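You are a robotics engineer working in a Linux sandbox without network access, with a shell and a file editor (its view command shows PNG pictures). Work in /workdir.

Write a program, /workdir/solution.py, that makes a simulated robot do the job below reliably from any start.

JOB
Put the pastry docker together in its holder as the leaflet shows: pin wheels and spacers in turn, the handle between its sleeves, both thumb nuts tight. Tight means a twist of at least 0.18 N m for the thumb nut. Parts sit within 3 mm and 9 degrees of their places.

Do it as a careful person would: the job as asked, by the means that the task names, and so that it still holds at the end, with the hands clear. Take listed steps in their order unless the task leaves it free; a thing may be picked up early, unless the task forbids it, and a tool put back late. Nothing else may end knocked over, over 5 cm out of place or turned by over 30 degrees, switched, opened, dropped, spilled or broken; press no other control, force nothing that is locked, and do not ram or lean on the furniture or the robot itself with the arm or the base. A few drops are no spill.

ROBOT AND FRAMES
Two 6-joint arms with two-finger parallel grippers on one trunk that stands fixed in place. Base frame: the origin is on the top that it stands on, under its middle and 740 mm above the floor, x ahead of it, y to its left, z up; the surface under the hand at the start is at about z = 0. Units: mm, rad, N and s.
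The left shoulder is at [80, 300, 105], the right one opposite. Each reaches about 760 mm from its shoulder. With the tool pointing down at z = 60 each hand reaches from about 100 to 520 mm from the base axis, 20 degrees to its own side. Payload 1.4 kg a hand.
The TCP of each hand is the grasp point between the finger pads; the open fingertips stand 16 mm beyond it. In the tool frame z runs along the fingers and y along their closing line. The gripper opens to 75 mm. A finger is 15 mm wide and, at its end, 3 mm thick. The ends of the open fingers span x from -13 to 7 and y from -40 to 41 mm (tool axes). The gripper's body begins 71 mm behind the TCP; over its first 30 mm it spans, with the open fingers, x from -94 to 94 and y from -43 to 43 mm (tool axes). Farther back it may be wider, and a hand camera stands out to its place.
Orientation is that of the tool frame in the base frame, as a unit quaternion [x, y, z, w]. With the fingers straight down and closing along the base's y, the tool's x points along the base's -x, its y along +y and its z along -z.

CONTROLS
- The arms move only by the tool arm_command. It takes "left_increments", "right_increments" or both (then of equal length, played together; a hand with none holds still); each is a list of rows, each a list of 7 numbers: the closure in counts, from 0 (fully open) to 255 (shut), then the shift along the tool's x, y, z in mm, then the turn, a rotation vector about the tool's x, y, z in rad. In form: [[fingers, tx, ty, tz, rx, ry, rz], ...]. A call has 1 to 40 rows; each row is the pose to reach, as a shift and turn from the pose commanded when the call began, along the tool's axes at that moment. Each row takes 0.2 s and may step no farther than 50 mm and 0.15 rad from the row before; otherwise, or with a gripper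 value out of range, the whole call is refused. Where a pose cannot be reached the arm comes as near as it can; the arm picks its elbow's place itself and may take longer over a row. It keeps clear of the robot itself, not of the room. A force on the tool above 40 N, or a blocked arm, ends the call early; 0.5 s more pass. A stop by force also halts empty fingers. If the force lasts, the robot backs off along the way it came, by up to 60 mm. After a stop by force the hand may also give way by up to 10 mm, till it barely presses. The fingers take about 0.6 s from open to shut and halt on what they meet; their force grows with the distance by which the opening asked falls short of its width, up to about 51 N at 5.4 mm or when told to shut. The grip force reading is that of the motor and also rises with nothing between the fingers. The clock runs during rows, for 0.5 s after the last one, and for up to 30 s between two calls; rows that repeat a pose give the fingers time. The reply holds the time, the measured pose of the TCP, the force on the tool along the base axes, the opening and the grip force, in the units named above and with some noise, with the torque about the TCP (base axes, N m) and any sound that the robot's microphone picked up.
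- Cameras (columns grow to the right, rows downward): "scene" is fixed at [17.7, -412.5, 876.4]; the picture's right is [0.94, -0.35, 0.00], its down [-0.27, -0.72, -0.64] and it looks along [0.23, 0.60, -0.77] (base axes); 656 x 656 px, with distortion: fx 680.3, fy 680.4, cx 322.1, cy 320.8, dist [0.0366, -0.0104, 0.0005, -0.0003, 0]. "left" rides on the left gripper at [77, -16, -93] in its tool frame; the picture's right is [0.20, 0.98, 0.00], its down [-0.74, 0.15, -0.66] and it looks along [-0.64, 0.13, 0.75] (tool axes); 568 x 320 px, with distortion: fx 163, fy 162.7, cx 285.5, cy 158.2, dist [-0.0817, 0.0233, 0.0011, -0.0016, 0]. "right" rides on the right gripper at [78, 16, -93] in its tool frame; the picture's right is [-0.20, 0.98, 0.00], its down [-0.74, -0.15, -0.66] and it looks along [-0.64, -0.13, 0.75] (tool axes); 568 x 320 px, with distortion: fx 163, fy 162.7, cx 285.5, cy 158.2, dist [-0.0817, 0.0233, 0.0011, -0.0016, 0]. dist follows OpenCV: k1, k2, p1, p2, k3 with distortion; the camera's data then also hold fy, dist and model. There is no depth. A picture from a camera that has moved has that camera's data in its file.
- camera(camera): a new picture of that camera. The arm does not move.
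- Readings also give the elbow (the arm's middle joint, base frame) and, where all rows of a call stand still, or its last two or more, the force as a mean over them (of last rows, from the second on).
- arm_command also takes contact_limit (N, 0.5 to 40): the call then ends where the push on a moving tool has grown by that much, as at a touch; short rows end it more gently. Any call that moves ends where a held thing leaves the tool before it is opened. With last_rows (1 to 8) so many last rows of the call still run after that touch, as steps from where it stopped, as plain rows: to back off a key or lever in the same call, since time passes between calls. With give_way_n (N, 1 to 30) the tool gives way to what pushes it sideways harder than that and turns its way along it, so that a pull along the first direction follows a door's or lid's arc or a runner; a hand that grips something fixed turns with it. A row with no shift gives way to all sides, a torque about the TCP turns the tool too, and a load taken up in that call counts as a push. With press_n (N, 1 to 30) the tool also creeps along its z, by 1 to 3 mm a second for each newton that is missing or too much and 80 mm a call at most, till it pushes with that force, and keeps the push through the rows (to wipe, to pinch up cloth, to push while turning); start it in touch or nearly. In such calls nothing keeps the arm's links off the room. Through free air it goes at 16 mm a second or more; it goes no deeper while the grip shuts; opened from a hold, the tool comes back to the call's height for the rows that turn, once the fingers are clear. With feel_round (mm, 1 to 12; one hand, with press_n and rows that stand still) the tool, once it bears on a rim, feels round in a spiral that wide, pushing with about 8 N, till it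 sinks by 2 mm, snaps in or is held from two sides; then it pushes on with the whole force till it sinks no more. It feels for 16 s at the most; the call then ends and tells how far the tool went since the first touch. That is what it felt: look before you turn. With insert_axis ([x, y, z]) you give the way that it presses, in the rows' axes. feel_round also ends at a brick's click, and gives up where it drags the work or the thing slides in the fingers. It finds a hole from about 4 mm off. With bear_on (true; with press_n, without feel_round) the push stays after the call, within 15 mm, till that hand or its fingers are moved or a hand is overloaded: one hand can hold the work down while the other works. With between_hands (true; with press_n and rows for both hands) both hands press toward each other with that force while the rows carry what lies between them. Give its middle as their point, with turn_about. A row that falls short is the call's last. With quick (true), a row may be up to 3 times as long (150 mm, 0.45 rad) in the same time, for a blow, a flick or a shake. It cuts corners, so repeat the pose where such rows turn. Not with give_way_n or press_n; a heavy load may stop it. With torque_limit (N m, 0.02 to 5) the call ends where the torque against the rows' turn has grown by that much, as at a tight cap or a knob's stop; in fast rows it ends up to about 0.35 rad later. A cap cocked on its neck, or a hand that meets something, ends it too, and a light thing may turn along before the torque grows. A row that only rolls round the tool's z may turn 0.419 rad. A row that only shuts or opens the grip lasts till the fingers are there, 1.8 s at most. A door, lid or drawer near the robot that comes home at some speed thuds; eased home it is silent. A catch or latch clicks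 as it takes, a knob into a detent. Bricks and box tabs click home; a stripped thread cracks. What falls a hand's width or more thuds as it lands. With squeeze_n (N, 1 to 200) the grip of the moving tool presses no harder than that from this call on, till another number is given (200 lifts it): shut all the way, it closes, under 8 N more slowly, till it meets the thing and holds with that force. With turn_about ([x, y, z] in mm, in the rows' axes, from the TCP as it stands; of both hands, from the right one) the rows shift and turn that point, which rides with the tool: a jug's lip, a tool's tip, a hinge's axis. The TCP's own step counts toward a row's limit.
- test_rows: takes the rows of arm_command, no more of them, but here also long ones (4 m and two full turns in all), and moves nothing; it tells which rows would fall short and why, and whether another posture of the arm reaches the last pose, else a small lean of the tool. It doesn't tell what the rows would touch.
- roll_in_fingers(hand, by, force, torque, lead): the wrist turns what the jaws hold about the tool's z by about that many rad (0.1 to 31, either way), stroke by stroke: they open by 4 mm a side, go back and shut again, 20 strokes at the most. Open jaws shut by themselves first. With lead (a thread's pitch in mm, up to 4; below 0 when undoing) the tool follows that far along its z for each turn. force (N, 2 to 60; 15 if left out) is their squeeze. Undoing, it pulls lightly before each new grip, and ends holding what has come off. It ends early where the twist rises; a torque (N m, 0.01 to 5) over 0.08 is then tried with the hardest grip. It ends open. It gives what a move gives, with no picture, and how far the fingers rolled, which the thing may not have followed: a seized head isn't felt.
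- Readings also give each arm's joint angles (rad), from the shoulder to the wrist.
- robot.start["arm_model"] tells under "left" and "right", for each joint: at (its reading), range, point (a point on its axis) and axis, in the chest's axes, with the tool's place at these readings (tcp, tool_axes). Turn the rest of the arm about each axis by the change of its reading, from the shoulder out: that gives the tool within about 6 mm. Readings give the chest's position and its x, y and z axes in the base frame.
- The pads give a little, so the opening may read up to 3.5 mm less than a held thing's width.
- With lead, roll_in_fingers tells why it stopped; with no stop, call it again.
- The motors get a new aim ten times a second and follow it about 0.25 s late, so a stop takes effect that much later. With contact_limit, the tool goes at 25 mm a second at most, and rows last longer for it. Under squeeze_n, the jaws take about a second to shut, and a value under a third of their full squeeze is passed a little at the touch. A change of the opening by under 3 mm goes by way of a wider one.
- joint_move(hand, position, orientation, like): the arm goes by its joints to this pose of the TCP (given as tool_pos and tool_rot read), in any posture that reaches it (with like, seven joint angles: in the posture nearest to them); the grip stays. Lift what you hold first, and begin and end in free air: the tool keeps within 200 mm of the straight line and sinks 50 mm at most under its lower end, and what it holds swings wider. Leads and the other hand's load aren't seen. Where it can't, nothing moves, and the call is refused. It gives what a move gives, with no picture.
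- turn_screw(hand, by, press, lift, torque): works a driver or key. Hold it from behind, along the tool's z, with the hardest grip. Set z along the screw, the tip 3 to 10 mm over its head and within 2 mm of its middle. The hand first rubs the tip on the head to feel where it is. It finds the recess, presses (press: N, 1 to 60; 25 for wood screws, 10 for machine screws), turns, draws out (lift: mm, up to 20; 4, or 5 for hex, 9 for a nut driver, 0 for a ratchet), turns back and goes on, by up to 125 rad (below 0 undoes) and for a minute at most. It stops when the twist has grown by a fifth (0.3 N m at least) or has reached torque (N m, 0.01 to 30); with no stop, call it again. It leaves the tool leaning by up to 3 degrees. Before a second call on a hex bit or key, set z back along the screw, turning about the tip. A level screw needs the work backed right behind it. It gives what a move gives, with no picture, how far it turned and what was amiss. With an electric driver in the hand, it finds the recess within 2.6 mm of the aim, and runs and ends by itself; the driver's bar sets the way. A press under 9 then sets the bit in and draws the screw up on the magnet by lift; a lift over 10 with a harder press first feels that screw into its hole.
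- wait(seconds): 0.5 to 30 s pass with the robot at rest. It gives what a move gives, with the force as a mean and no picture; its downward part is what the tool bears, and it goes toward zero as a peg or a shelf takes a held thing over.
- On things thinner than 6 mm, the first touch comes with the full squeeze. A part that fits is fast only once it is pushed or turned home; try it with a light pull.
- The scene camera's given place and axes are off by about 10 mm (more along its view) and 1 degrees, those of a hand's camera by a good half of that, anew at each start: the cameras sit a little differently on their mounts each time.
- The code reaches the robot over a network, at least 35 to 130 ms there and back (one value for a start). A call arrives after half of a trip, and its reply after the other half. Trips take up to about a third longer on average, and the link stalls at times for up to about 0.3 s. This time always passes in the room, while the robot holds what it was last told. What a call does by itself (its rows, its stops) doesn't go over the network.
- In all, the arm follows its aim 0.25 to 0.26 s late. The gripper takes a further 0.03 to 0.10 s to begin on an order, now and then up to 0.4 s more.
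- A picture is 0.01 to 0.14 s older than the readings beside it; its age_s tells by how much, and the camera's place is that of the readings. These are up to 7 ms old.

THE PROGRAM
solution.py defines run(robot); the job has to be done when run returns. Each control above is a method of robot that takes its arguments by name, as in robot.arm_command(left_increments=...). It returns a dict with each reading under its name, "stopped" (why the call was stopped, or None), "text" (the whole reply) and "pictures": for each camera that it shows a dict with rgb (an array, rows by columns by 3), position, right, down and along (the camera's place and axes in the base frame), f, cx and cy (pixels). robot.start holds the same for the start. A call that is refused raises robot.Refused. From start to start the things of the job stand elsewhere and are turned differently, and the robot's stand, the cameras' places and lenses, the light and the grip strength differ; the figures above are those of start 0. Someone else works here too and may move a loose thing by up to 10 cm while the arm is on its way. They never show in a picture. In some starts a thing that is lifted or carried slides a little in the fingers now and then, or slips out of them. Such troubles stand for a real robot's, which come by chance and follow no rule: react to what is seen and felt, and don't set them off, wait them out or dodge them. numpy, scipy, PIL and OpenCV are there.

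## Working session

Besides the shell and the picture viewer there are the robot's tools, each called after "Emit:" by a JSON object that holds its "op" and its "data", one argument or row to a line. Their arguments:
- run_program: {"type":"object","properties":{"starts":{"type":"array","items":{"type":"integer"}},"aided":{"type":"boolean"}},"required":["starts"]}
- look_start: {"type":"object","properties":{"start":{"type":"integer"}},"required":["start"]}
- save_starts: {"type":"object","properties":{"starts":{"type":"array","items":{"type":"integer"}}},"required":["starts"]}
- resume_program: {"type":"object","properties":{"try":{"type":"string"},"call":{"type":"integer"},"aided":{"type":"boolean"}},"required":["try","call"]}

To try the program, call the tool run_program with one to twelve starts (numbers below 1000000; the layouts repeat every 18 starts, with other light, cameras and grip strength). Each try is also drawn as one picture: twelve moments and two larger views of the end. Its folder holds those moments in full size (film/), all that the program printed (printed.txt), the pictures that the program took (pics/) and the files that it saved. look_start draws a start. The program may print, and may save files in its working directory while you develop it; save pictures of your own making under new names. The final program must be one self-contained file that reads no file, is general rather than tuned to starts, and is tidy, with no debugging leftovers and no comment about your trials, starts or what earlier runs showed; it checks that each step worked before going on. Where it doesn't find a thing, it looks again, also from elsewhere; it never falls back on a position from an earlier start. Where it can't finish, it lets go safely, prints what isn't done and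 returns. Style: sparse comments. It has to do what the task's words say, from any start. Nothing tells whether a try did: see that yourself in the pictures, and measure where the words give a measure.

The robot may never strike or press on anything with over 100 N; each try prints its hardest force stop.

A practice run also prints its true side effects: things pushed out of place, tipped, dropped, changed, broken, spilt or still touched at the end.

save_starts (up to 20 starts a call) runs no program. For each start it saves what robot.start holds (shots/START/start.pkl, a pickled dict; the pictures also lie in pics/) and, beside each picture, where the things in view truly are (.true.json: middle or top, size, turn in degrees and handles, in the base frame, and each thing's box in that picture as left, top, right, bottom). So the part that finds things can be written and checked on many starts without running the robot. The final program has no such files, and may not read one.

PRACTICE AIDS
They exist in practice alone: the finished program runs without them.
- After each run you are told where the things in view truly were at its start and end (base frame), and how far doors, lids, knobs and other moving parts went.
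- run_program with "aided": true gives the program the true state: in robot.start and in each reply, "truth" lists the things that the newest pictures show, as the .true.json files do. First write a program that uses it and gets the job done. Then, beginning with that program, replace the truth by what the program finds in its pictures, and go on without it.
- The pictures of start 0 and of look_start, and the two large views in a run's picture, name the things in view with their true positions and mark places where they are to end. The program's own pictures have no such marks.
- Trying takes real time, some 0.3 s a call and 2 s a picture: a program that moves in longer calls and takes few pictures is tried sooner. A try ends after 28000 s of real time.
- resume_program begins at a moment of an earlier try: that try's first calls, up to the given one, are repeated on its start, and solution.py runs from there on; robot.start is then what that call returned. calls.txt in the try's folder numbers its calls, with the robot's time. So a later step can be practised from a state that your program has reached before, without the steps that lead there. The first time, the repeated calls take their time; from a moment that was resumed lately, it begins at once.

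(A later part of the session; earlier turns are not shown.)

```bash
cd /workdir; ls; ls src dev; wc -l src/*; cat build.sh; cat src/i_job.py
```

```text
build.sh
dev
pics
runs
shots
solution.py
src
src_025
src_027
src_034
start0
v
dev:
D4.pkl
G.pkl
__pycache__
all.txt
arm1.py
ba.py
ba0.pkl
ba1.pkl
ba2.py
cal1.py
cal12.pkl
cal2.py
cal3.py
cal4.py
ck.py
crops.py
d1.py
dry.py
e1.py
e10.py
e11.py
e12.py
e13.py
e14.py
e15.py
e2.py
e3.py
e4.py
e5.py
e6.py
e7.py
e8.py
e9.py
ed.py
edge.pkl
fing0.py
fing1.py
harness.py
kin0.py
lay.py
lk.py
mont.py
off.py
ortho0.py
p1.py
p2.py
p3.py
p4.py
probe_lib.py
r1.py
r2.py
r3.py
r4.py
r5.py
resume.py
sol.py
t1.py
t10.py
t11.py
t12.py
t13.py
t14.py
t15.py
t16.py
t17.py
t18.py
t19.py
t2.py
t20.py
t21.py
t22.py
t23.py
t24.py
t25.py
t26.py
t27.py
t3.py
t30.py
t31.py
t32.py
t33.py
t34.py
t35.py
t36.py
t37.py
t38.py
t39.py
t4.py
t40.py
t41.py
t42.py
t43.py
t44.py
t45.py
t46.py
t47.py
t48.py
t49.py
t5.py
t6.py
t7.py
t8.py
t9.py
tail.py
tracing.py
vis0.py

src:
a_geometry.py
b_arm.py
c_view.py
d_shapes.py
e_scene.py
f_find.py
g_table.py
h_plan.py
i_job.py
  102 src/a_geometry.py
  344 src/b_arm.py
  194 src/c_view.py
  154 src/d_shapes.py
  211 src/e_scene.py
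  162 src/f_find.py
  207 src/g_table.py
  195 src/h_plan.py
  462 src/i_job.py
 2031 total
#!/bin/bash
# usage: build.sh [final | tail.py]   -> dev/sol.py always; solution.py = sources (+ harness + trace + tail)
cd /workdir; cat src/[a-z]_*.py > dev/sol.py
if [ "$1" = final ]; then cp dev/sol.py solution.py; elif [ -n "$1" ]; then cat dev/sol.py dev/harness.py dev/tracing.py $1 > solution.py; fi


# The job

HEIGHTS = {"wheel": 14, "spacer": 12, "sleeve": 48, "handle": 24}
RINGS = ("wheel", "spacer", "sleeve")
STEPS = ([("frame", 0)] + [("wheel", AXLE), ("spacer", AXLE)] * 4 + [("wheel", AXLE)]
         + [("sleeve", BAR), ("handle", BAR), ("sleeve", BAR), ("plate", 0), ("nut", AXLE), ("nut", BAR)])
TAPS = [(0, 0), (1, 0), (-1, 0), (0, 0), (2, 0), (-2, 0), (0.5, 0.87), (-0.5, -0.87), (-0.5, 0.87),
        (0.5, -0.87), (3, 0), (-3, 0)]
LEAD_IN, TURNS = 5, 6
TIGHT = 0.35


class Job:
    def __init__(self, robot):
        self.table = Table(robot)
        self.arms = self.table.arms
        self.done = 0
        self.places = []
        self.frame = None
        self.lost = None
        self.giver = self.stranded = None
        self.clear_height = 0
        self.unseen = []

    def lay_out(self):
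        """Works out every part's seat; the frame stands in for itself until it is seated."""
        holders = [thing for thing in self.table.things if thing.kind == "holder"]
        if not holders:
            raise Setback("the holder was not found")
        seat = Place("frame", holders[0], shift(z=HOLDER_TOP), 15)
        self.frame = Thing("frame", seat.pose, np.diag([0.8, 0.8, 0.3, 0.012, 0.005, 0.02]))
        self.places, stacks = [seat], {AXLE: 5, BAR: 5}
        for kind, rod in STEPS[1:]:
            height = {"plate": SHOULDER, "nut": SHOULDER + 5}.get(kind) or stacks[rod]
            release = max(SHOULDER - height - 3, 0) if kind in RINGS else 0
            self.places.append(Place(kind, self.frame, shift(rod, 0, height), STUD_TOP - height, release))
            if kind in HEIGHTS:
                stacks[rod] += HEIGHTS[kind]

    def loose(self, *kinds):
        return [thing for thing in self.table.things
                if thing.kind in kinds and thing.landmark and thing is not self.frame]

    def last_step(self, part):
        return max(step for step, place in enumerate(self.places) if place.kind == part.kind)

    def plan(self, parts, place, later=()):
        """The next move toward the place: part, arm, pick pose and where the part goes."""
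        def obstacles(part, arm, ahead=True):
            gone = [thing for thing in self.table.things if ahead and thing.kind in gone_by_then]
            extra = [each for thing in later if ahead for each in thing.blocks]
            return self.table.obstacles(arm, [part] + gone) + extra

        gone_by_then = {thing.kind for thing in later} - {place.kind, "sleeve"}
        arms = [arm for arm in self.arms if arm.load is None]
        options = []
        for part in parts:
            score, arm, tool = best_transfer(arms, part.kind, part.pose, place, functools.partial(obstacles, part))
            options.append((score + 2 * (arm is self.table.active), part, arm, tool, place))
        detours = [best_handover] * (place.kind == "frame") + [best_relay] if len(arms) == 2 else []
        for detour, part in itertools.product(detours, parts):
            if max(option[0] for option in options) < POOR:
                score, arm, tool, stop = detour(arms, part, place, functools.partial(obstacles, part))
                options.append((score, part, arm, tool, stop))
        best = max(options, key=lambda option: option[0])
        return best[1:] if best[0] > -np.inf else None

    def make_room(self):
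        """Moves the parts that would be out of reach once the docker has grown."""
        for part in self.loose(*set(WIDTHS) - {"frame"}):
            last = self.last_step(part)
            later = [Thing(place.kind, place.pose, None) for place in self.places[:last]]
            try:
                self.empty_hands()
                _, arm, tool, stop = self.plan([part], self.places[last], later) or [None] * 4
                if stop is not None and stop.base is None:
                    self.pick(arm, part, tool)
                    self.set_down(arm, stop)
            except Setback:
                with contextlib.suppress(Setback):
                    self.recover()

    def unblock(self, part):
        """Moves a neighbour of a part that cannot be taken, or else has the part looked for anew."""
        if any(arm.failures for arm in self.arms) or self.giver is not None:
            for arm in self.arms:
                arm.failures = []
            return
        for thing in self.loose(*WIDTHS):
            if thing is not part and clearance(thing.corners, 0, part.blocks) < 50:
                _, arm, tool, stop = best_relay(self.arms, thing, self.places[self.last_step(thing)],
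                                                lambda arm, ahead=True: self.table.obstacles(arm, [thing]))
                if arm is not None:
                    self.pick(arm, thing, tool)
                    self.set_down(arm, stop)
                    return
        self.table.things.remove(part)

    def pick(self, arm, part, tool):
        table = self.table
        aside = apply(inv(tool), part.middle)[Y] * (part.kind in ROUND)
        opening = min(OPENINGS[part.kind] + 2 * abs(aside), 75)
        table.go(arm, arm.solve(shift(z=HOVER) @ tool), opening)
        before, view, self.clear_height = part.pose, table.look(arm), tool[Z, 3] + HOVER
        if not table.refind(part, view) and self.giver is None:
            table.things.remove(part)
            self.lost = part.kind, part.middle, [view]
            raise Setback(f"the {part.kind} is gone from its place")
        tool = (shift(*(part.pose - before)[:3, 3]) if part.upright else part.pose @ inv(before)) @ tool
        score = rate(arm, tool[None], [30, 1.5], table.obstacles(arm, [part]), opening)[0]
        if score == -np.inf or not arm.reaches(tool):
            arm.failures.append(arm.solve(tool))
            raise Setback(f"there is no room at the {part.kind}")
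        above = shift(z=16 if part.kind == "frame" else part.corners[:, Z].max() + 18 - tool[Z, 3]) @ tool
        try:
            arm.slide(above)
            arm.settle(above, 1.2, 2)
            arm.slide(tool, contact_limit=24)
            arm.settle(tool, 0.7, 3)
            arm.set_fingers(0, squeeze_n=200)
            if not -4.5 - 7 * (part.kind == "handle") < arm.opening - WIDTHS[part.kind] < 4.5:
                raise Setback(f"the {part.kind} was missed")
        except Setback:
            arm.set_fingers(opening)
            raise
        arm.load, arm.load_width = copy.copy(part), arm.opening
        arm.load.pose = shift(y=-aside) @ inv(arm.tool()) @ part.pose
        table.things.remove(part)
        if self.giver is None:
            arm.slide(shift(z=HOVER) @ tool, 22)
        else:
            self.hand_over(arm, part)

    def hold_out(self, arm, stop):
        """Keeps the load in the air for the other hand to take."""
        self.table.go(arm, arm.solve(stop.pose @ inv(arm.load.pose)))
        self.table.look(arm)
        self.check_hold(arm)
        self.table.things.append(copy.copy(arm.load))
        self.table.note(self.table.things[-1], arm.tool() @ arm.load.pose)
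        self.giver, self.table.active = arm, None

    def hand_over(self, taker, part):
        giver, self.giver, giver.load = self.giver, None, None
        giver.set_fingers(OPENINGS[part.kind])
        self.table.things.append(part)
        self.table.active = giver
        try:
            giver.slide(giver.tool() @ shift(z=-45))
            self.table.park(giver)
        except Setback:
            giver.rest, self.stranded = giver.posture, giver
        self.table.things.remove(part)
        self.table.active = taker

    def seat_pose(self, arm, place):
        """The tool pose that seats the load as it is held, and the stroke that is free there."""
        hold = inv(arm.load.pose)
        if place.kind in ROUND:
            hold = spin(Z, np.arctan2(hold[X, Y], hold[Y, Y])) @ hold
        scores, tools, strokes = rate_places(arm, place, hold[None], self.table.obstacles(arm))
        turn = norm(untwist(inv(arm.tool()) @ tools[0])[:, 3:], axis=1)
        best = np.argmax(scores[0] + 4 * (turn < 0.13))
        if scores[0, best] == -np.inf:
            raise Setback(f"the {place.kind} is held awkwardly")
        return tools[0, best], strokes[0, best] * AZIMUTH

    def line_up(self, arm, place, doubt=False):
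        """Brings the load over the place and measures both; gives what seat_pose gives."""
        looked = False
        for _ in range(5):
            goal, stroke = self.seat_pose(arm, place)
            hover = shift(z=place.heights[0]) @ goal
            miss = untwist(inv(arm.tool()) @ hover)
            if norm(miss[:3]) > 12 or norm(miss[3:]) > 0.2:
                self.table.go(arm, arm.solve(hover))
            elif looked:
                self.clear_height = hover[Z, 3]
                return goal, stroke
            self.check_hold(arm)
            self.table.look(arm, doubt and not looked)
            looked = True
        raise Setback(f"the {place.kind} could not be lined up")

    @staticmethod
    def check_hold(arm):
        if not arm.holds:
            raise Setback(f"the {arm.load.kind} slipped out")

    def release(self, arm):
        self.check_hold(arm)
        part, arm.load = arm.load, None
        arm.set_fingers(min(WIDTHS[part.kind] + 16, 75))
        return part

    def set_down(self, arm, stop):
        goal, drop = self.line_up(arm, stop)[0], stop.heights[-1]
        if arm.sink(goal, drop - 1, 3) > drop + 8:
            self.table.clutter += Thing(stop.kind, stop.pose, None).blocks
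            raise Setback("something is in the way")
        part = self.release(arm)
        self.table.note(part, shift(*(arm.tool() - goal)[:2, 3]) @ stop.pose)
        self.table.things.append(part)
        arm.slide(shift(z=HOVER) @ goal, 22)

    @staticmethod
    def approach(arm, place, goal, offset):
        """Puts the load just over its rod, off by ahead and aside as the camera sees it."""
        goal = shift(*spin(Z, heading(goal))[:2, :2] @ offset) @ goal
        above = shift(z=place.entry + 3) @ goal
        arm.slide(above)
        arm.settle(above, 0.5)
        return goal

    def insert(self, arm, place):
        """Feels a ring over its rod's shoulder, and any other part down to its seat."""
        aim, enough = (place.entry - 22, place.entry - 19.5) if place.kind in RINGS else (0.5, 4)
        for tried, tap in enumerate(TAPS):
            goal, _ = self.line_up(arm, place, tried == 3)
            goal = self.approach(arm, place, goal, np.multiply(tap, 1.6 if place.kind == "plate" else 3))
            height = arm.sink(goal, aim, 6 if place.kind == "frame" else 4)
            if aim + 1 < height < place.entry - 4:
                height = arm.sink(goal, aim, 5, (1.2, 2, 3))
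            if height < enough:
                return goal
            arm.slide(shift(z=place.heights[0] - height) @ arm.tool())
        raise Setback(f"the {place.kind} would not go on")

    def lower(self, arm, goal):
        """Takes a ring down its rod as far as the hand has room."""
        heights = np.arange(arm.over(goal), 1.5, -3)
        postures = arm.solve(shift(z=heights) @ goal)
        free = np.logical_and.accumulate(arm.gap(postures, self.table.obstacles(arm), arm.opening + 14) > 4)
        if free.sum() > 1:
            arm.follow(arm.line(shift(z=heights[free][-1]) @ goal, 10), contact_limit=20)

    def start_nut(self, arm, place):
        """Feels the stud's end with the nut's face, then turns the nut till it drops over it."""
        goal = self.approach(arm, place, self.line_up(arm, place)[0], (0, 6.5))
        arm.sink(goal, place.entry - 8, 3)
        end = arm.height
        for tried, tap in enumerate(TAPS):
            arm.slide(shift(z=place.heights[0] - arm.over(goal)) @ arm.tool())
            goal, stroke = self.line_up(arm, place, tried == 3)
            goal = self.approach(arm, place, goal, np.multiply(tap, 1.6))
            arm.sink(goal, place.entry - 1, 3)
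            axis, start = shift(*apply(arm.tool(), arm.load.middle)), arm.tool()
            arm.swing(axis, start, -stroke, press_n=3, insert_axis=arm.down)
            if arm.height < end - 2.7:
                place.turned = stroke / (2 * np.pi)
                return arm.tool()
            arm.swing(axis, start, 0)
        raise Setback("the nut would not go on")

    def fit_part(self, arm, place):
        goal = self.start_nut(arm, place) if place.screwed else self.insert(arm, place)
        if place.kind in RINGS:
            self.lower(arm, goal)
        self.enter(self.release(arm), place)
        if place.kind == "frame" or abs(goal[Z, Y]) > 0.5:
            arm.slide(arm.tool() @ shift(z=-45), 22)
        else:
            arm.slide(shift(z=place.heights[0] + 4) @ goal, 22)

    def enter(self, part, place):
        """Counts a part as being at its place, till a look says otherwise."""
        part.pose, part.landmark = shift(z=TURNS * place.screwed) @ place.pose, False
        place.part = self.frame if place.kind == "frame" else part
        self.table.things.append(place.part)

    def confirm(self, place):
        """Checks by sight that the part is at its place, or else looks for it on the table."""
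        table, part = self.table, place.part
        near = [] if table.active is None else [table.look(table.active)]
        for view in itertools.chain(near, itertools.islice(table.tour(part.middle), 3)):
            others = [thing for thing in table.things if thing is not part]
            part.support = examine(part.kind, part.pose, [view], others, 1, 1).support
            if part.support > SEEN:
                return
        table.things.remove(part)
        if table.search(part.kind, part.middle, least=0.5):
            place.part = None
            raise Setback(f"the {part.kind} fell off")
        table.things.append(part)
        self.unseen.append(part.kind)

    def screw(self, place):
        """Runs the nut down in strokes till it is tight."""
        table, before = self.table, place.pose
        arm, goal, stroke = best_screwing(self.arms, place, lambda arm: table.obstacles(arm, [place.part]),
                                          table.active)
        self.clear_height = goal[Z, 3] + place.heights[0] + 8
        table.go(arm, arm.solve(shift(z=place.heights[0] + 8) @ goal), 42)
        table.look(arm)
        goal, axis, drag = place.pose @ inv(before) @ goal, shift(*place.pose[:3, 3]), []
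        arm.slide(shift(z=TURNS + 1) @ goal)
        tight = False
        try:
            while not tight:
                place.part.pose = shift(z=max(TURNS - place.turned, 0)) @ place.pose
                home = place.part.pose @ inv(place.pose) @ goal
                arm.set_fingers(37)
                arm.swing(axis, home, 0, 22 * DEG, quick=True)
                arm.settle(home, 1.3, 2)
                arm.set_fingers(0, squeeze_n=25)
                if abs(arm.opening - WIDTHS["nut"]) > 4:
                    raise Setback("the nut was missed")
                if place.turned > TURNS + 3:
                    self.take_back(place)
                    raise Setback("the nut turns without taking")
                if arm.swing(axis, home, -stroke, torque_limit=0.25):
                    tight = self.tighten(arm, axis, home, stroke, np.median(drag or [0.1]))
                else:
                    drag.append(arm.reading("wrist_torque")[Z])
                place.turned -= untwist(arm.tool() @ inv(home))[5] / (2 * np.pi)
        finally:
            arm.set_fingers(42)
        if place.turned < TURNS - 2.5:
            arm.failures.append(arm.posture)
            raise Setback("the nut binds before it is down")
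        place.part.pose = place.pose
        arm.slide(shift(z=place.heights[0] + 4) @ arm.tool(), 22)

    def take_back(self, place):
        """A nut that never gets tight is upside down on its stud, and so still a loose part."""
        nut, place.part, place.turned = place.part, None, 0
        self.table.note(nut, place.pose @ flip("nut"))
        nut.landmark = True

    @staticmethod
    def tighten(arm, axis, home, stroke, drag):
        """Turns on in small steps; tells whether the twist has grown by enough beyond the drag."""
        arm.set_fingers(0, squeeze_n=200)
        twists = [0]
        for angle in np.arange(untwist(arm.tool() @ inv(home))[5], -stroke, -3 * DEG):
            arm.swing(axis, home, angle - 3 * DEG)
            twists.append(arm.reading("wrist_torque")[Z] - drag)
            if min(twists[-2:]) > TIGHT or min(twists[-6:]) > 0.8 * TIGHT:
                return True
        return False

    def recover(self, place=None):
        """Gets the hand up and clear after a setback, and finds what has been lost."""
        arm = self.table.active
        if arm is None:
            return
        if arm.load is not None:
            arm.set_fingers(0)
            if not arm.holds:
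                part, arm.load = arm.load, None
                arm.set_fingers(OPENINGS[part.kind])
                if place and place.kind == part.kind and apart(arm.tool() @ part.pose, place.pose) < 10:
                    self.enter(part, place)
                else:
                    self.lost = part.kind, arm.tool()[:3, 3], []
        up = shift(z=max(self.clear_height - arm.tool()[Z, 3], 10)) @ arm.tool()
        if arm.chain.margin(arm.solve(up)) > 0:
            arm.slide(up)
        if self.lost is not None:
            lost, self.lost = self.lost, None
            self.table.search(*lost)

    def empty_hands(self):
        """Lays down whatever is held, from a little height only if there is no other way."""
        if self.giver is not None:
            self.table.things.remove(*self.loose("frame"))
            self.giver = None
        for arm in [arm for arm in self.arms if arm.load is not None]:
            kind, hold, blocks = arm.load.kind, inv(arm.load.pose)[None], self.table.obstacles(arm)
            stops = (Place(kind, None, pose, 0, drop) for drop in (0, 5, 20) for rest in RESTS[kind]
                     for pose in free_spots(kind, rest, arm.tool()[:3, 3], blocks))
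            stop = next((stop for stop in stops if rate_places(arm, stop, hold, blocks)[0].max() > 4), None)
            if stop is None:
                raise Setback(f"there is nowhere to put the {kind} down")
            self.set_down(arm, stop)

    def fetch(self, place):
        """Picks up a part for the place; gives the arm and where it is to bring the part."""
        if self.stranded is not None:
            stranded, self.stranded = self.stranded, None
            self.table.park(stranded)
        if not self.loose(place.kind) and not self.table.search(place.kind, place.pose[:3, 3]):
            raise Setback(f"no {place.kind} was found")
        parts = self.loose(place.kind)
        parts = [part for part in parts if apart(part.pose, place.pose) < 10] or parts
        move = self.plan(parts, place)
        if move is None:
            self.unblock(parts[0])
            raise Setback(f"no way was found to take the {place.kind}")
        part, arm, tool, stop = move
        self.pick(arm, part, tool)
        return arm, stop

    def advance(self, place):
        """Brings a part to the place, or nearer to it."""
        arm, stop = self.table.active, place
        if arm is not None and arm.load is not None and arm.load.kind != place.kind:
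            self.empty_hands()
        if arm is None or arm.load is None:
            arm, stop = self.fetch(place)
        if stop is place:
            self.fit_part(arm, place)
        elif stop.pose[Z, 3] > 40:
            self.hold_out(arm, stop)
        else:
            self.set_down(arm, stop)

    def mount(self, place):
        setbacks, started = [], self.table.link.reply["time"]
        for _ in range(14):
            if self.table.link.reply["time"] > started + 1200:
                break
            try:
                if place.part is None:
                    self.advance(place)
                if place.part is not None:
                    self.confirm(place)
                    if place.screwed:
                        self.screw(place)
                        self.confirm(place)
                    return
            except Setback as setback:
                setbacks.append(setback)
                with contextlib.suppress(Setback):
                    self.recover(place)
                    if len(setbacks) % 2 == 0:
                        self.empty_hands()
        raise setbacks[-1] if setbacks else Setback(f"the {place.kind} did not get to its place")

    def prepare(self):
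        self.table.survey()
        self.table.park(self.table.active)
        self.lay_out()
        self.make_room()

    def work(self):
        self.prepare()
        for place in self.places:
            self.mount(place)
            self.done += 1

    def withdraw(self):
        self.empty_hands()
        if self.table.active is not None:
            self.table.park(self.table.active)


def run(robot):
    job = Job(robot)
    try:
        job.work()
    except Setback as setback:
        print(f"Stopped: {setback}.")
        print("Not fitted:", ", ".join(kind for kind, _ in STEPS[job.done:]))
    if job.unseen:
        print("Fitted by touch, but not seen in place:", ", ".join(job.unseen))
    try:
        job.withdraw()
    except Setback as setback:
        print(f"The hand could not be put aside: {setback}.")
```

```bash
cd /workdir; cat src/h_plan.py; cat src/g_table.py
```

```text
# Planning

def grip(point, tilt, pad, turn=np.eye(4)):
    """The tool's pose in a part's frame, with the pad's point (x, z) at this point of the part."""
    return shift(*point) @ turn @ spin(Y, -tilt * DEG) @ DOWN @ shift(-pad[0], 0, -pad[1])


TILTS = {24: 0, 32: 0.5, 16: 0.5, 40: 3, 6: 3, -12: 5, -28: 7, 52: 7}
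FLAT_TILTS = {58: 9, 66: 10, 76: 11, 88: 13, 102: 15, 116: 15, -58: 12, -72: 13, -88: 15, -102: 16, -116: 16}
SIDEWAYS = spin(X, np.pi / 2) @ spin(Z, -np.pi / 2)
GRIPS = {
    "wheel": [(cost, grip((0, 0, 7.5), tilt, (0, 10.5))) for tilt, cost in TILTS.items()],
    "spacer": [(cost, grip((0, 0, 7), tilt, (1, 11.5))) for tilt, cost in (TILTS | FLAT_TILTS).items()],
    "nut": [(cost, grip((0, 0, 9), tilt, (2, 11.5))) for tilt, cost in TILTS.items()]
           + [(cost, grip((0, 0, 7), tilt, (2, 11))) for tilt, cost in FLAT_TILTS.items()],
    "sleeve": [(cost + extra, grip((0, 0, height), tilt, (-2, 6)))
               for tilt, cost in TILTS.items() for height, extra in ((28, 0), (18, 1.5))]
              + [(cost, grip((0, 0, 28), tilt, (1, 10.5))) for tilt, cost in FLAT_TILTS.items()],
    "handle": [(cost, grip((0, 0, 15), tilt, (-1, 7), spin(Z, turn)))
               for tilt, cost in {-28: 1, -20: 0, -12: 1, 8: 1, 20: 1, 28: 0, 35: 1}.items() for turn in (0, np.pi)]
              + [(7 + abs(lean) / 6, grip((22, 0, 12.2), tilt, (1, 6.5 + abs(lean) / 5.5), spin(X, lean * DEG)))
                 for lean in (0, -12, 12, -19, 19, -26, 26) for tilt in (-20, -10, 0)]
              + [(20 + abs(tilt - 20) / 15 + along / 5 - abs(lean) / 8,
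                  grip((along, 0, 12.2), tilt, (1, 8.5 + (45 - abs(45 - abs(lean))) / 7),
                       spin(X, lean * DEG) @ spin(Z, turn)))
                 for lean in (0, -18, 18, -65, 65, -77, 77, 90) for turn in (0, np.pi)
                 for tilt in (-15, 5, 20, 35) for along in (48, 74)],
    "plate": [(cost + extra + abs(lean) / 2, grip((0, 0, 2.5), tilt, pad, spin(X, lean * DEG)))
              for tilt, cost in TILTS.items() for lean in (0, -12, 12, -18, 18)
              for pad, extra in (((0, 9.5), 0), ((1, 11.5), 2), ((3, 13.8), 6))[:3 - bool(lean)]],
    "frame": [(abs(tilt - 40) / 5 + pad[1] / 3 + extra,
               grip((BAR, 0, height), tilt, pad, spin(Z, turn) @ SIDEWAYS))
              for tilt in (12, 26, 33, 40, 47) for pad in ((-2, 6), (1, 10)) for turn in (0, np.pi)
              for height, extra in ((45, 0), (80, 10))]
             + [(0, grip((AXLE, 0, 114), tilt, (-2, 6), spin(Z, turn * DEG)))
                for tilt in (12, 28) for turn in range(-90, 91, 30)]}
WIDTHS = {"wheel": 52, "spacer": 21.5, "sleeve": 22, "nut": 25, "handle": 22.5, "plate": 29.5,
          "frame": 10}
OPENINGS = {"wheel": 75, "spacer": 42, "sleeve": 44, "nut": 45, "handle": 34, "plate": 41, "frame": 32}
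AZIMUTH = 15 * DEG
HOVER, SWEEP = 65, 20
POOR, DETOUR = 16, 8


def flip(kind):
    middle = shift(z=SHAPES[kind].centre[Z])
    return middle @ spin(X, np.pi) @ inv(middle)


def turns(kind):
    """The turns that leave a part as it was."""
    step = AZIMUTH if kind in ROUND else np.pi if kind == "plate" else 2 * np.pi
    ways = spin(Z, np.arange(0, 6.28, step))
    return ways if kind in ("nut", "frame") else np.concatenate([ways, flip(kind) @ ways])


class Place:
    """Where a part is to go: an offset from another thing, and the way down to there."""

    def __init__(self, kind, base, offset, entry, release=0.0):
        self.kind, self.base, self.offset, self.entry = kind, base, offset, entry
        self.heights = [entry + (9 if entry > 0 else HOVER), max(entry, release), release]
        self.screwed = kind == "nut" and entry > 0
        self.part = None
        self.turned = 0

    @property
    def pose(self):
        return self.offset if self.base is None else self.base.pose @ self.offset


def rate(arm, tools, heights, blocks, opening):
    """How good each tool pose is to come down to, and minus infinity where it cannot be done."""
    postures = arm.solve(shift(z=np.reshape(heights, (-1,) + (1,) * (tools.ndim - 2)) + 3) @ tools)
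    hand = hand_balls(opening, arm.drawn_mount[:3, 3])
    lowest = (apply(tools, hand[:, :3])[..., Z] - hand[:, 3]).min(-1) + min(heights)
    margin = arm.chain.margin(postures).min(0)
    for failure in arm.failures:
        margin[(np.abs(postures - failure).max(-1) < 0.14).any(0)] = -1
    postures[:, (lowest < -0.5) | (margin < 0.02)] = np.nan
    gap = arm.gap(postures, blocks, opening).min(0)
    strain = np.abs(postures[0, ..., 4:]).sum(-1) + 3 * np.maximum(-0.7 - postures[-1, ..., 2], 0)
    risk = 3 * np.maximum(5 - gap, 0) + 200 * np.maximum(0.09 - margin, 0)
    return np.where(gap > 0, np.minimum(gap, 14) + 20 * np.minimum(margin, 0.25) - 2 * strain - risk, -np.inf)


def rate_picks(arm, kind, pose, grips, blocks):
    """Scores and tool poses by grip and turn. In a corner, one finger may sweep a small part in."""
    tools = pose @ turns(kind) @ grips[:, None]
    scores = rate(arm, tools, [HOVER, 30, 0], blocks, OPENINGS[kind])
    if kind in ("spacer", "nut") and scores.max() < 8 and norm(pose[:2, 3] - arm.chain.base[:2]) < 160:
        beside = np.hstack([tools @ shift(y=side * SWEEP) for side in (-1, 1)])
        scores = np.hstack([scores, rate(arm, beside, [HOVER, 30, 0], blocks, 75) - 3])
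        tools = np.hstack([tools, beside])
    return scores, tools


def rate_places(arm, place, grips, blocks):
    """Like rate_picks; also for how many steps of azimuth the hand can then turn clockwise."""
    tools = place.pose @ turns(place.kind) @ grips[:, None]
    scores = rate(arm, tools, place.heights, blocks, WIDTHS[place.kind] + 14)
    strokes = np.zeros(scores.shape, int)
    if place.screwed:
        ahead = np.array([np.roll(scores, step, 1) for step in range(8)])
        worst = np.minimum.accumulate(ahead)[3:] + 3 * np.arange(5)[:, None, None]
        scores, strokes = worst.max(0), worst.argmax(0) + 3
    return scores, tools, strokes


def best_transfer(arms, kind, pose, place, obstacles):
    """The best way to bring a part straight to the place: its score, the arm and the pick pose."""
    costs, grips = map(np.array, zip(*GRIPS[kind]))
    costs = costs if place.entry else np.minimum(costs, 10)
    best = -np.inf, None, None
    for arm in arms:
        blocks = obstacles(arm)
        scores, tools = rate_picks(arm, kind, pose, grips, blocks)
        usable = np.isfinite(scores.max(1))
        if usable.any():
            ends = rate_places(arm, place, grips[usable], blocks)[0].max(1)
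            scores = scores[usable] + (ends - costs[usable])[:, None]
            if scores.max() > best[0]:
                best = scores.max(), arm, tools[usable][np.unravel_index(scores.argmax(), scores.shape)]
    return best


def best_screwing(arms, place, obstacles, active):
    """The arm, tool pose and stroke that are best for turning a nut that sits on its stud."""
    costs, grips = map(np.array, zip(*GRIPS["nut"]))
    options = []
    for arm in arms:
        scores, tools, strokes = rate_places(arm, place, grips, obstacles(arm))
        scores += 4 * (arm is active) - costs[:, None]
        best = np.unravel_index(scores.argmax(), scores.shape)
        options.append((scores[best], arm, tools[best], strokes[best] * AZIMUTH))
    score, arm, tool, stroke = max(options, key=lambda option: option[0])
    if score == -np.inf:
        raise Setback("there is no room to turn the nut")
    return arm, tool, stroke


def free_spots(kind, rest, near, blocks):
    """Resting poses for a part on open table, the handiest first."""
    spots = grid(range(170, 440, 45), range(-405, 590, 45)).T
    spots = spots[np.argsort(norm((spots - [280, near[Y]]) * [1.5, 1], axis=1))]
    rest = shift(z=-apply(rest, SHAPES[kind].corners)[:, Z].min()) @ rest
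    yaws = [0] if Thing(kind, rest, None).upright else np.arange(0, 6.28 / (1 + (kind == "plate")), np.pi / 4)
    for spot, yaw in itertools.product(spots, yaws):
        pose = shift(*spot) @ spin(Z, yaw) @ rest
        if clearance(Thing(kind, pose, None).balls[:, :3], 0, blocks) > 35:
            yield pose


def best_relay(arms, part, place, obstacles):
    """A free spot on the way to the place, with the arm and pick pose that get the part there."""
    grips = np.array([tool for _, tool in GRIPS[part.kind]])
    present = functools.partial(obstacles, ahead=False)
    able = [arm for arm in arms if rate_picks(arm, part.kind, part.pose, grips, present(arm))[0].max() > -np.inf]
    near = (part.middle + place.pose[:3, 3]) / 2
    rest = max(RESTS[part.kind], key=lambda rest: rest[Z, :3] @ part.pose[Z, :3])
    spots = free_spots(part.kind, rest, near, present(None) + obstacles(None))
    best = -np.inf, None, None, None
    for tried, pose in enumerate(itertools.islice(spots, 80 * bool(able))):
        stop = Place(part.kind, None, pose, 0)
        onward = best_transfer(arms, part.kind, pose, place, obstacles)[0]
        if onward - DETOUR > best[0]:
            there, arm, tool = best_transfer(able, part.kind, part.pose, stop, present)
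            best = max(best, (min(there, onward) - DETOUR, arm, tool, stop), key=lambda option: option[0])
        if best[0] > 18 - tried / 2:
            break
    return best


def best_handover(arms, part, place, obstacles):
    """Like best_relay, with a pose in the air at which the other arm can take the part."""
    grips = np.array([tool for _, tool in GRIPS[part.kind]])
    best = -np.inf, None, None, None
    for giver, taker in (arms, arms[::-1]):
        blocks, others = obstacles(giver), obstacles(taker)
        picks, tools = rate_picks(giver, part.kind, part.pose, grips, blocks)
        usable = np.flatnonzero(np.isfinite(picks[:, 0]))
        for z, x, y, yaw in grid((55, 85), (260, 320), (40, -30), np.arange(-5, 6) / 2).T:
            pose = shift(x, y * taker.outward, z) @ spin(Z, yaw - np.pi / 2)
            if not len(usable) or clearance(Thing(part.kind, pose, None).corners, 0, blocks) < 15:
                continue
            there = rate(giver, pose @ grips[usable], [20, 0], blocks, 30) + picks[usable, 0]
            for score, way in zip(there, usable):
                if score - DETOUR > best[0] + 1:
                    crowded = others + giver.blocks(giver.solve(pose @ grips[way]))
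                    onward = best_transfer([taker], part.kind, pose, place, lambda _: crowded)[0]
                    if min(score, onward) - DETOUR > best[0] + 1:
                        best = min(score, onward) - DETOUR, giver, tools[way, 0], Place(part.kind, None, pose, 0)
    return best


# The work place

INNER_STANCES = [(0, 210, 330, 15, 0, 70), (-5, 300, 340, 25, 0, 45), (0, 210, 330, 15, 0, 0),
                 (-10, 230, 360, 25, -30, 80), (-15, 310, 330, 20, -20, 95),
                 (-45, 260, 350, 20, -25, 90), (-50, 330, 350, 30, 0, 40), (-70, 220, 330, 15, 0, 0),
                 (-35, 190, 300, 5, 0, 0), (-68, 300, 350, 20, 25, -90),
                 (-45, 330, 330, 20, 20, -95), (-25, 300, 330, 15, 25, -90),
                 (-20, 230, 360, 25, 30, -80)]
OUTER_STANCES = [(20, 230, 360, 25, -30, 80), (25, 300, 330, 15, -20, 90), (35, 200, 300, 5, 0, 0),
                 (55, 300, 330, 15, -25, 90), (70, 220, 330, 15, 0, 0), (85, 250, 350, 20, -25, 90)]
STANDS = {"frame": ("board", ON_BOARD), "plate": ("rack", shift(z=13))}


class Table(Scene):
    """Knows what stands where, and moves the arms among it to look."""

    def __init__(self, robot):
        self.link = Link(robot)
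        super().__init__([Arm(self.link, side) for side in ("left", "right")])
        self.leaflets, self.clutter = [block(930, 0, 900, 0, 1000, 3000, 0, 0.25)], []
        self.footings = [block(*arm.chain.base[:2], 20, 0, 72, 200) for arm in self.arms]
        self.floor = 85
        self.sides = [-420, 420]
        self.active = None

    def obstacles(self, arm, without=()):
        blocks = [block(0, 0, 900, 30), block(0, 0, 70, 60), block(1190, 0, 900, 0, 1000, 3000)]
        for other in self.arms:
            if arm not in (None, other):
                blocks += other.blocks(other.rest if other.load is None else other.posture)
        blocks += [block(0, side + np.sign(side) * 500, 900, 0, 3000, 1000) for side in self.sides]
        things = [each for thing in self.things if thing not in without for each in thing.blocks]
        return blocks + self.footings + self.leaflets + self.clutter + things

    def go(self, arm, posture, opening=None):
        if self.active not in (None, arm):
            self.park(self.active)
        self.active = arm
        arm.travel(posture, self.obstacles(arm) + [block(0, 0, self.floor, 0, 3000, 3000)], opening)

    def stances(self, arm, rows, room=12):
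        """Those of the stances, mirrored to the arm's side, that are free."""
        mirror = [arm.outward, 1, 1, 1, arm.outward, arm.outward]
        postures = np.array([arm.chain.stance(*np.multiply(row, mirror)) for row in rows])
        return list(postures[arm.gap(postures, self.obstacles(arm), 75) > room])

    def park(self, arm):
        free = self.stances(arm, [(swing, 170, 340, 10, 0, 0) for swing in range(60, -21, -20)])
        if not free:
            raise Setback("no room to put the arm aside")
        self.go(arm, free[0])
        arm.rest, self.active = free[0], None

    def picture(self, arm):
        self.link.call("wait", seconds=0.6)
        return View(arm, self.link.call("camera", camera=arm.side)["pictures"][arm.side])

    def sweep(self, arm, postures):
        views = []
        for posture in postures:
            with contextlib.suppress(Setback):
                self.go(arm, posture, (75, 30)[len(views) % 2])
                views.append(self.picture(arm))
        return views

    def missing(self):
        return [kind for kind, count in COUNTS.items()
                if sum(thing.kind == kind for thing in self.things) < count]

    def widen(self):
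        """The arms may go a little beyond the outermost part: the walls are farther."""
        spots = np.array([thing.corners[:, Y].mean() for thing in self.things] + [0])
        self.sides = [min(self.sides[0], spots.min() - 200), max(self.sides[1], spots.max() + 125)]

    def take_stock(self, kinds):
        top = TopMap(self.views)
        self.leaflets = top.leaflets()
        for kind in kinds:
            self.things += top.find(kind, self.things, self.leaflets + self.footings)
        self.register(self.views, (2.5, 2, 1.5, 1))
        self.clutter = top.clutter(self.things, self.leaflets + self.footings)
        self.widen()

    def survey(self):
        """Calibrates both arms and finds the parts, from pictures taken all over the table."""
        self.park(self.arms[0])
        for arm in self.arms[::-1]:
            views = self.sweep(arm, self.stances(arm, INNER_STANCES))
            if len(views) < 8:
                raise Setback("the table could not be looked over")
            self.views += views
            self.tips += [(views[first], fingertips(views[first::2])) for first in (0, 1)]
        self.bootstrap()
        self.take_stock([kind for kind in COUNTS if kind not in ("frame", "plate")])
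        self.things = []
        self.take_stock(COUNTS)
        visited = []
        for arm in self.arms * 3:
            outermost = max([thing.middle[Y] * arm.outward for thing in self.things], default=0)
            fresh = [posture for posture in self.stances(arm, OUTER_STANCES)
                     if not any(np.allclose(posture, other) for other in visited)]
            if fresh and (self.missing() or outermost > 480):
                visited += fresh
                self.views += self.sweep(arm, fresh)
                self.register(self.views, (3, 1.5))
                self.take_stock(self.missing())
        self.views, self.calibrated, self.floor = [], True, 0
        found, self.things = self.things, []
        for thing in found:
            self.add(thing)

    def add(self, thing):
        """Takes a newly found thing into account, and the stand that it may lie on."""
        self.note(thing, thing.pose)
        self.things.append(thing)
        self.clutter = [each for each in self.clutter if norm(each[:2] - thing.middle[:2]) > thing.shape.radius]
        if thing.kind in STANDS:
            kind, seat = STANDS[thing.kind]
            pose = thing.pose @ inv(seat)
            if norm(pose[Z, 2:] - [1, 0]) < 4 and all(other.kind != kind for other in self.things):
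                self.things.append(Thing(kind, pose, flat_play(pose, 1.5, 0.02)))
        self.widen()

    @staticmethod
    def note(thing, pose):
        thing.hold_at(pose, flat_play(pose, 0.6, 0.01))
        thing.doubted = False

    def look(self, arm, doubt=False):
        """A picture that fixes where the hand truly is, and how it holds its load."""
        view = self.picture(arm)
        if arm.load is not None:
            self.measure_load(view, arm.load, doubt)
            view.cover_hand(arm.load.bodies)
        self.register([view], (4, 2.5, 1.5, 1))
        arm.local = view.pose @ inv(arm.camera(view.posture)[0])
        return view

    @staticmethod
    def measure_load(view, load, doubt):
        """Fits the load near its last known hold, and farther off if that fails or is in doubt."""
        close = copy.copy(view)
        close.pose, close.clear = view.arm.mount, view.without([])
        hand = Thing(None, shift(), None)
        hand.shape = Shape()
        for body in hand_bodies(view.opening):
            hand.shape.solid(body)
        pads, own = adjoint(inv(load.pose) @ shift(z=9)), np.eye(6)[:, 5:]
        spins = {"wheel": 0.15, "nut": 0.03, "spacer": 1e-3, "sleeve": 1e-3}
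        best = None
        for slide, pivot in ((1.5, 0.04), (5, 0.2)):
            play = np.hstack([pads * [slide, 0.4, slide, 0.015, pivot, 0.015], own * spins.get(load.kind, 0)])
            trial = Thing(load.kind, load.pose, play)
            trial.search([close], [hand], 1200)
            trial.support = trial.fit([close], [hand])
            if best is None or trial.support > best.support + 0.06:
                best = trial
            if best.support > 0.38 and not doubt:
                break
        load.pose = with_bore(best.pose, [close]) if load.kind == "handle" else best.pose
        load.support = best.support

    def refind(self, thing, view):
        """Fits a thing anew near its known place; tells whether it can be taken to be there."""
        others = [other for other in self.things if other is not thing]
        if len(view.outline(thing, others)) < 30:
            doubted, thing.doubted = thing.doubted, True
            return not doubted
        found = max((examine(thing.kind, thing.pose, [view], others, spread) for spread in (2, 6)),
                    key=lambda each: each.support)
        thing.support = found.support
        if there := found.support > (0.3 if thing.kind == "frame" else 0.37):
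            self.note(thing, found.pose)
        return there

    def tour(self, near):
        """Pictures from high up, taken one after the other, first those that show the spot near."""
        stops = [(arm, posture) for arm in self.arms if arm.load is None
                 for posture in self.stances(arm, INNER_STANCES + OUTER_STANCES)]

        def distance(stop):
            camera = stop[0].camera(stop[1])[0]
            spot = camera[:3, 3] - camera[:3, Z] * camera[Z, 3] / min(camera[Z, Z], -0.7) / 2
            return norm((spot - near)[:2]) + 120 * (stop[0] is not self.active)

        while stops:
            arm, posture = stops.pop(np.argmin([distance(stop) for stop in stops]))
            with contextlib.suppress(Setback):
                self.go(arm, posture, 75)
                yield self.look(arm)

    def search(self, kind, near, views=(), least=SEEN):
        """Looks for a thing that is gone from its place; tells whether it was found."""
        views, tour, best = list(views), self.tour(near), Thing(kind, None, None)
        tall = [thing for thing in self.things if thing.middle[Z] > 30]
        while best.support < CLEARLY_SEEN:
            fresh = list(itertools.islice(tour, 2 if len(views) < 4 else 4))
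            if not fresh:
                break
            views += fresh
            found = TopMap(views[-12:], tall).find(kind, self.things, self.leaflets + self.footings, True)
            best = max([best, *found], key=lambda thing: thing.support)
        if best.support > least:
            self.add(best)
        return best.support > least
```

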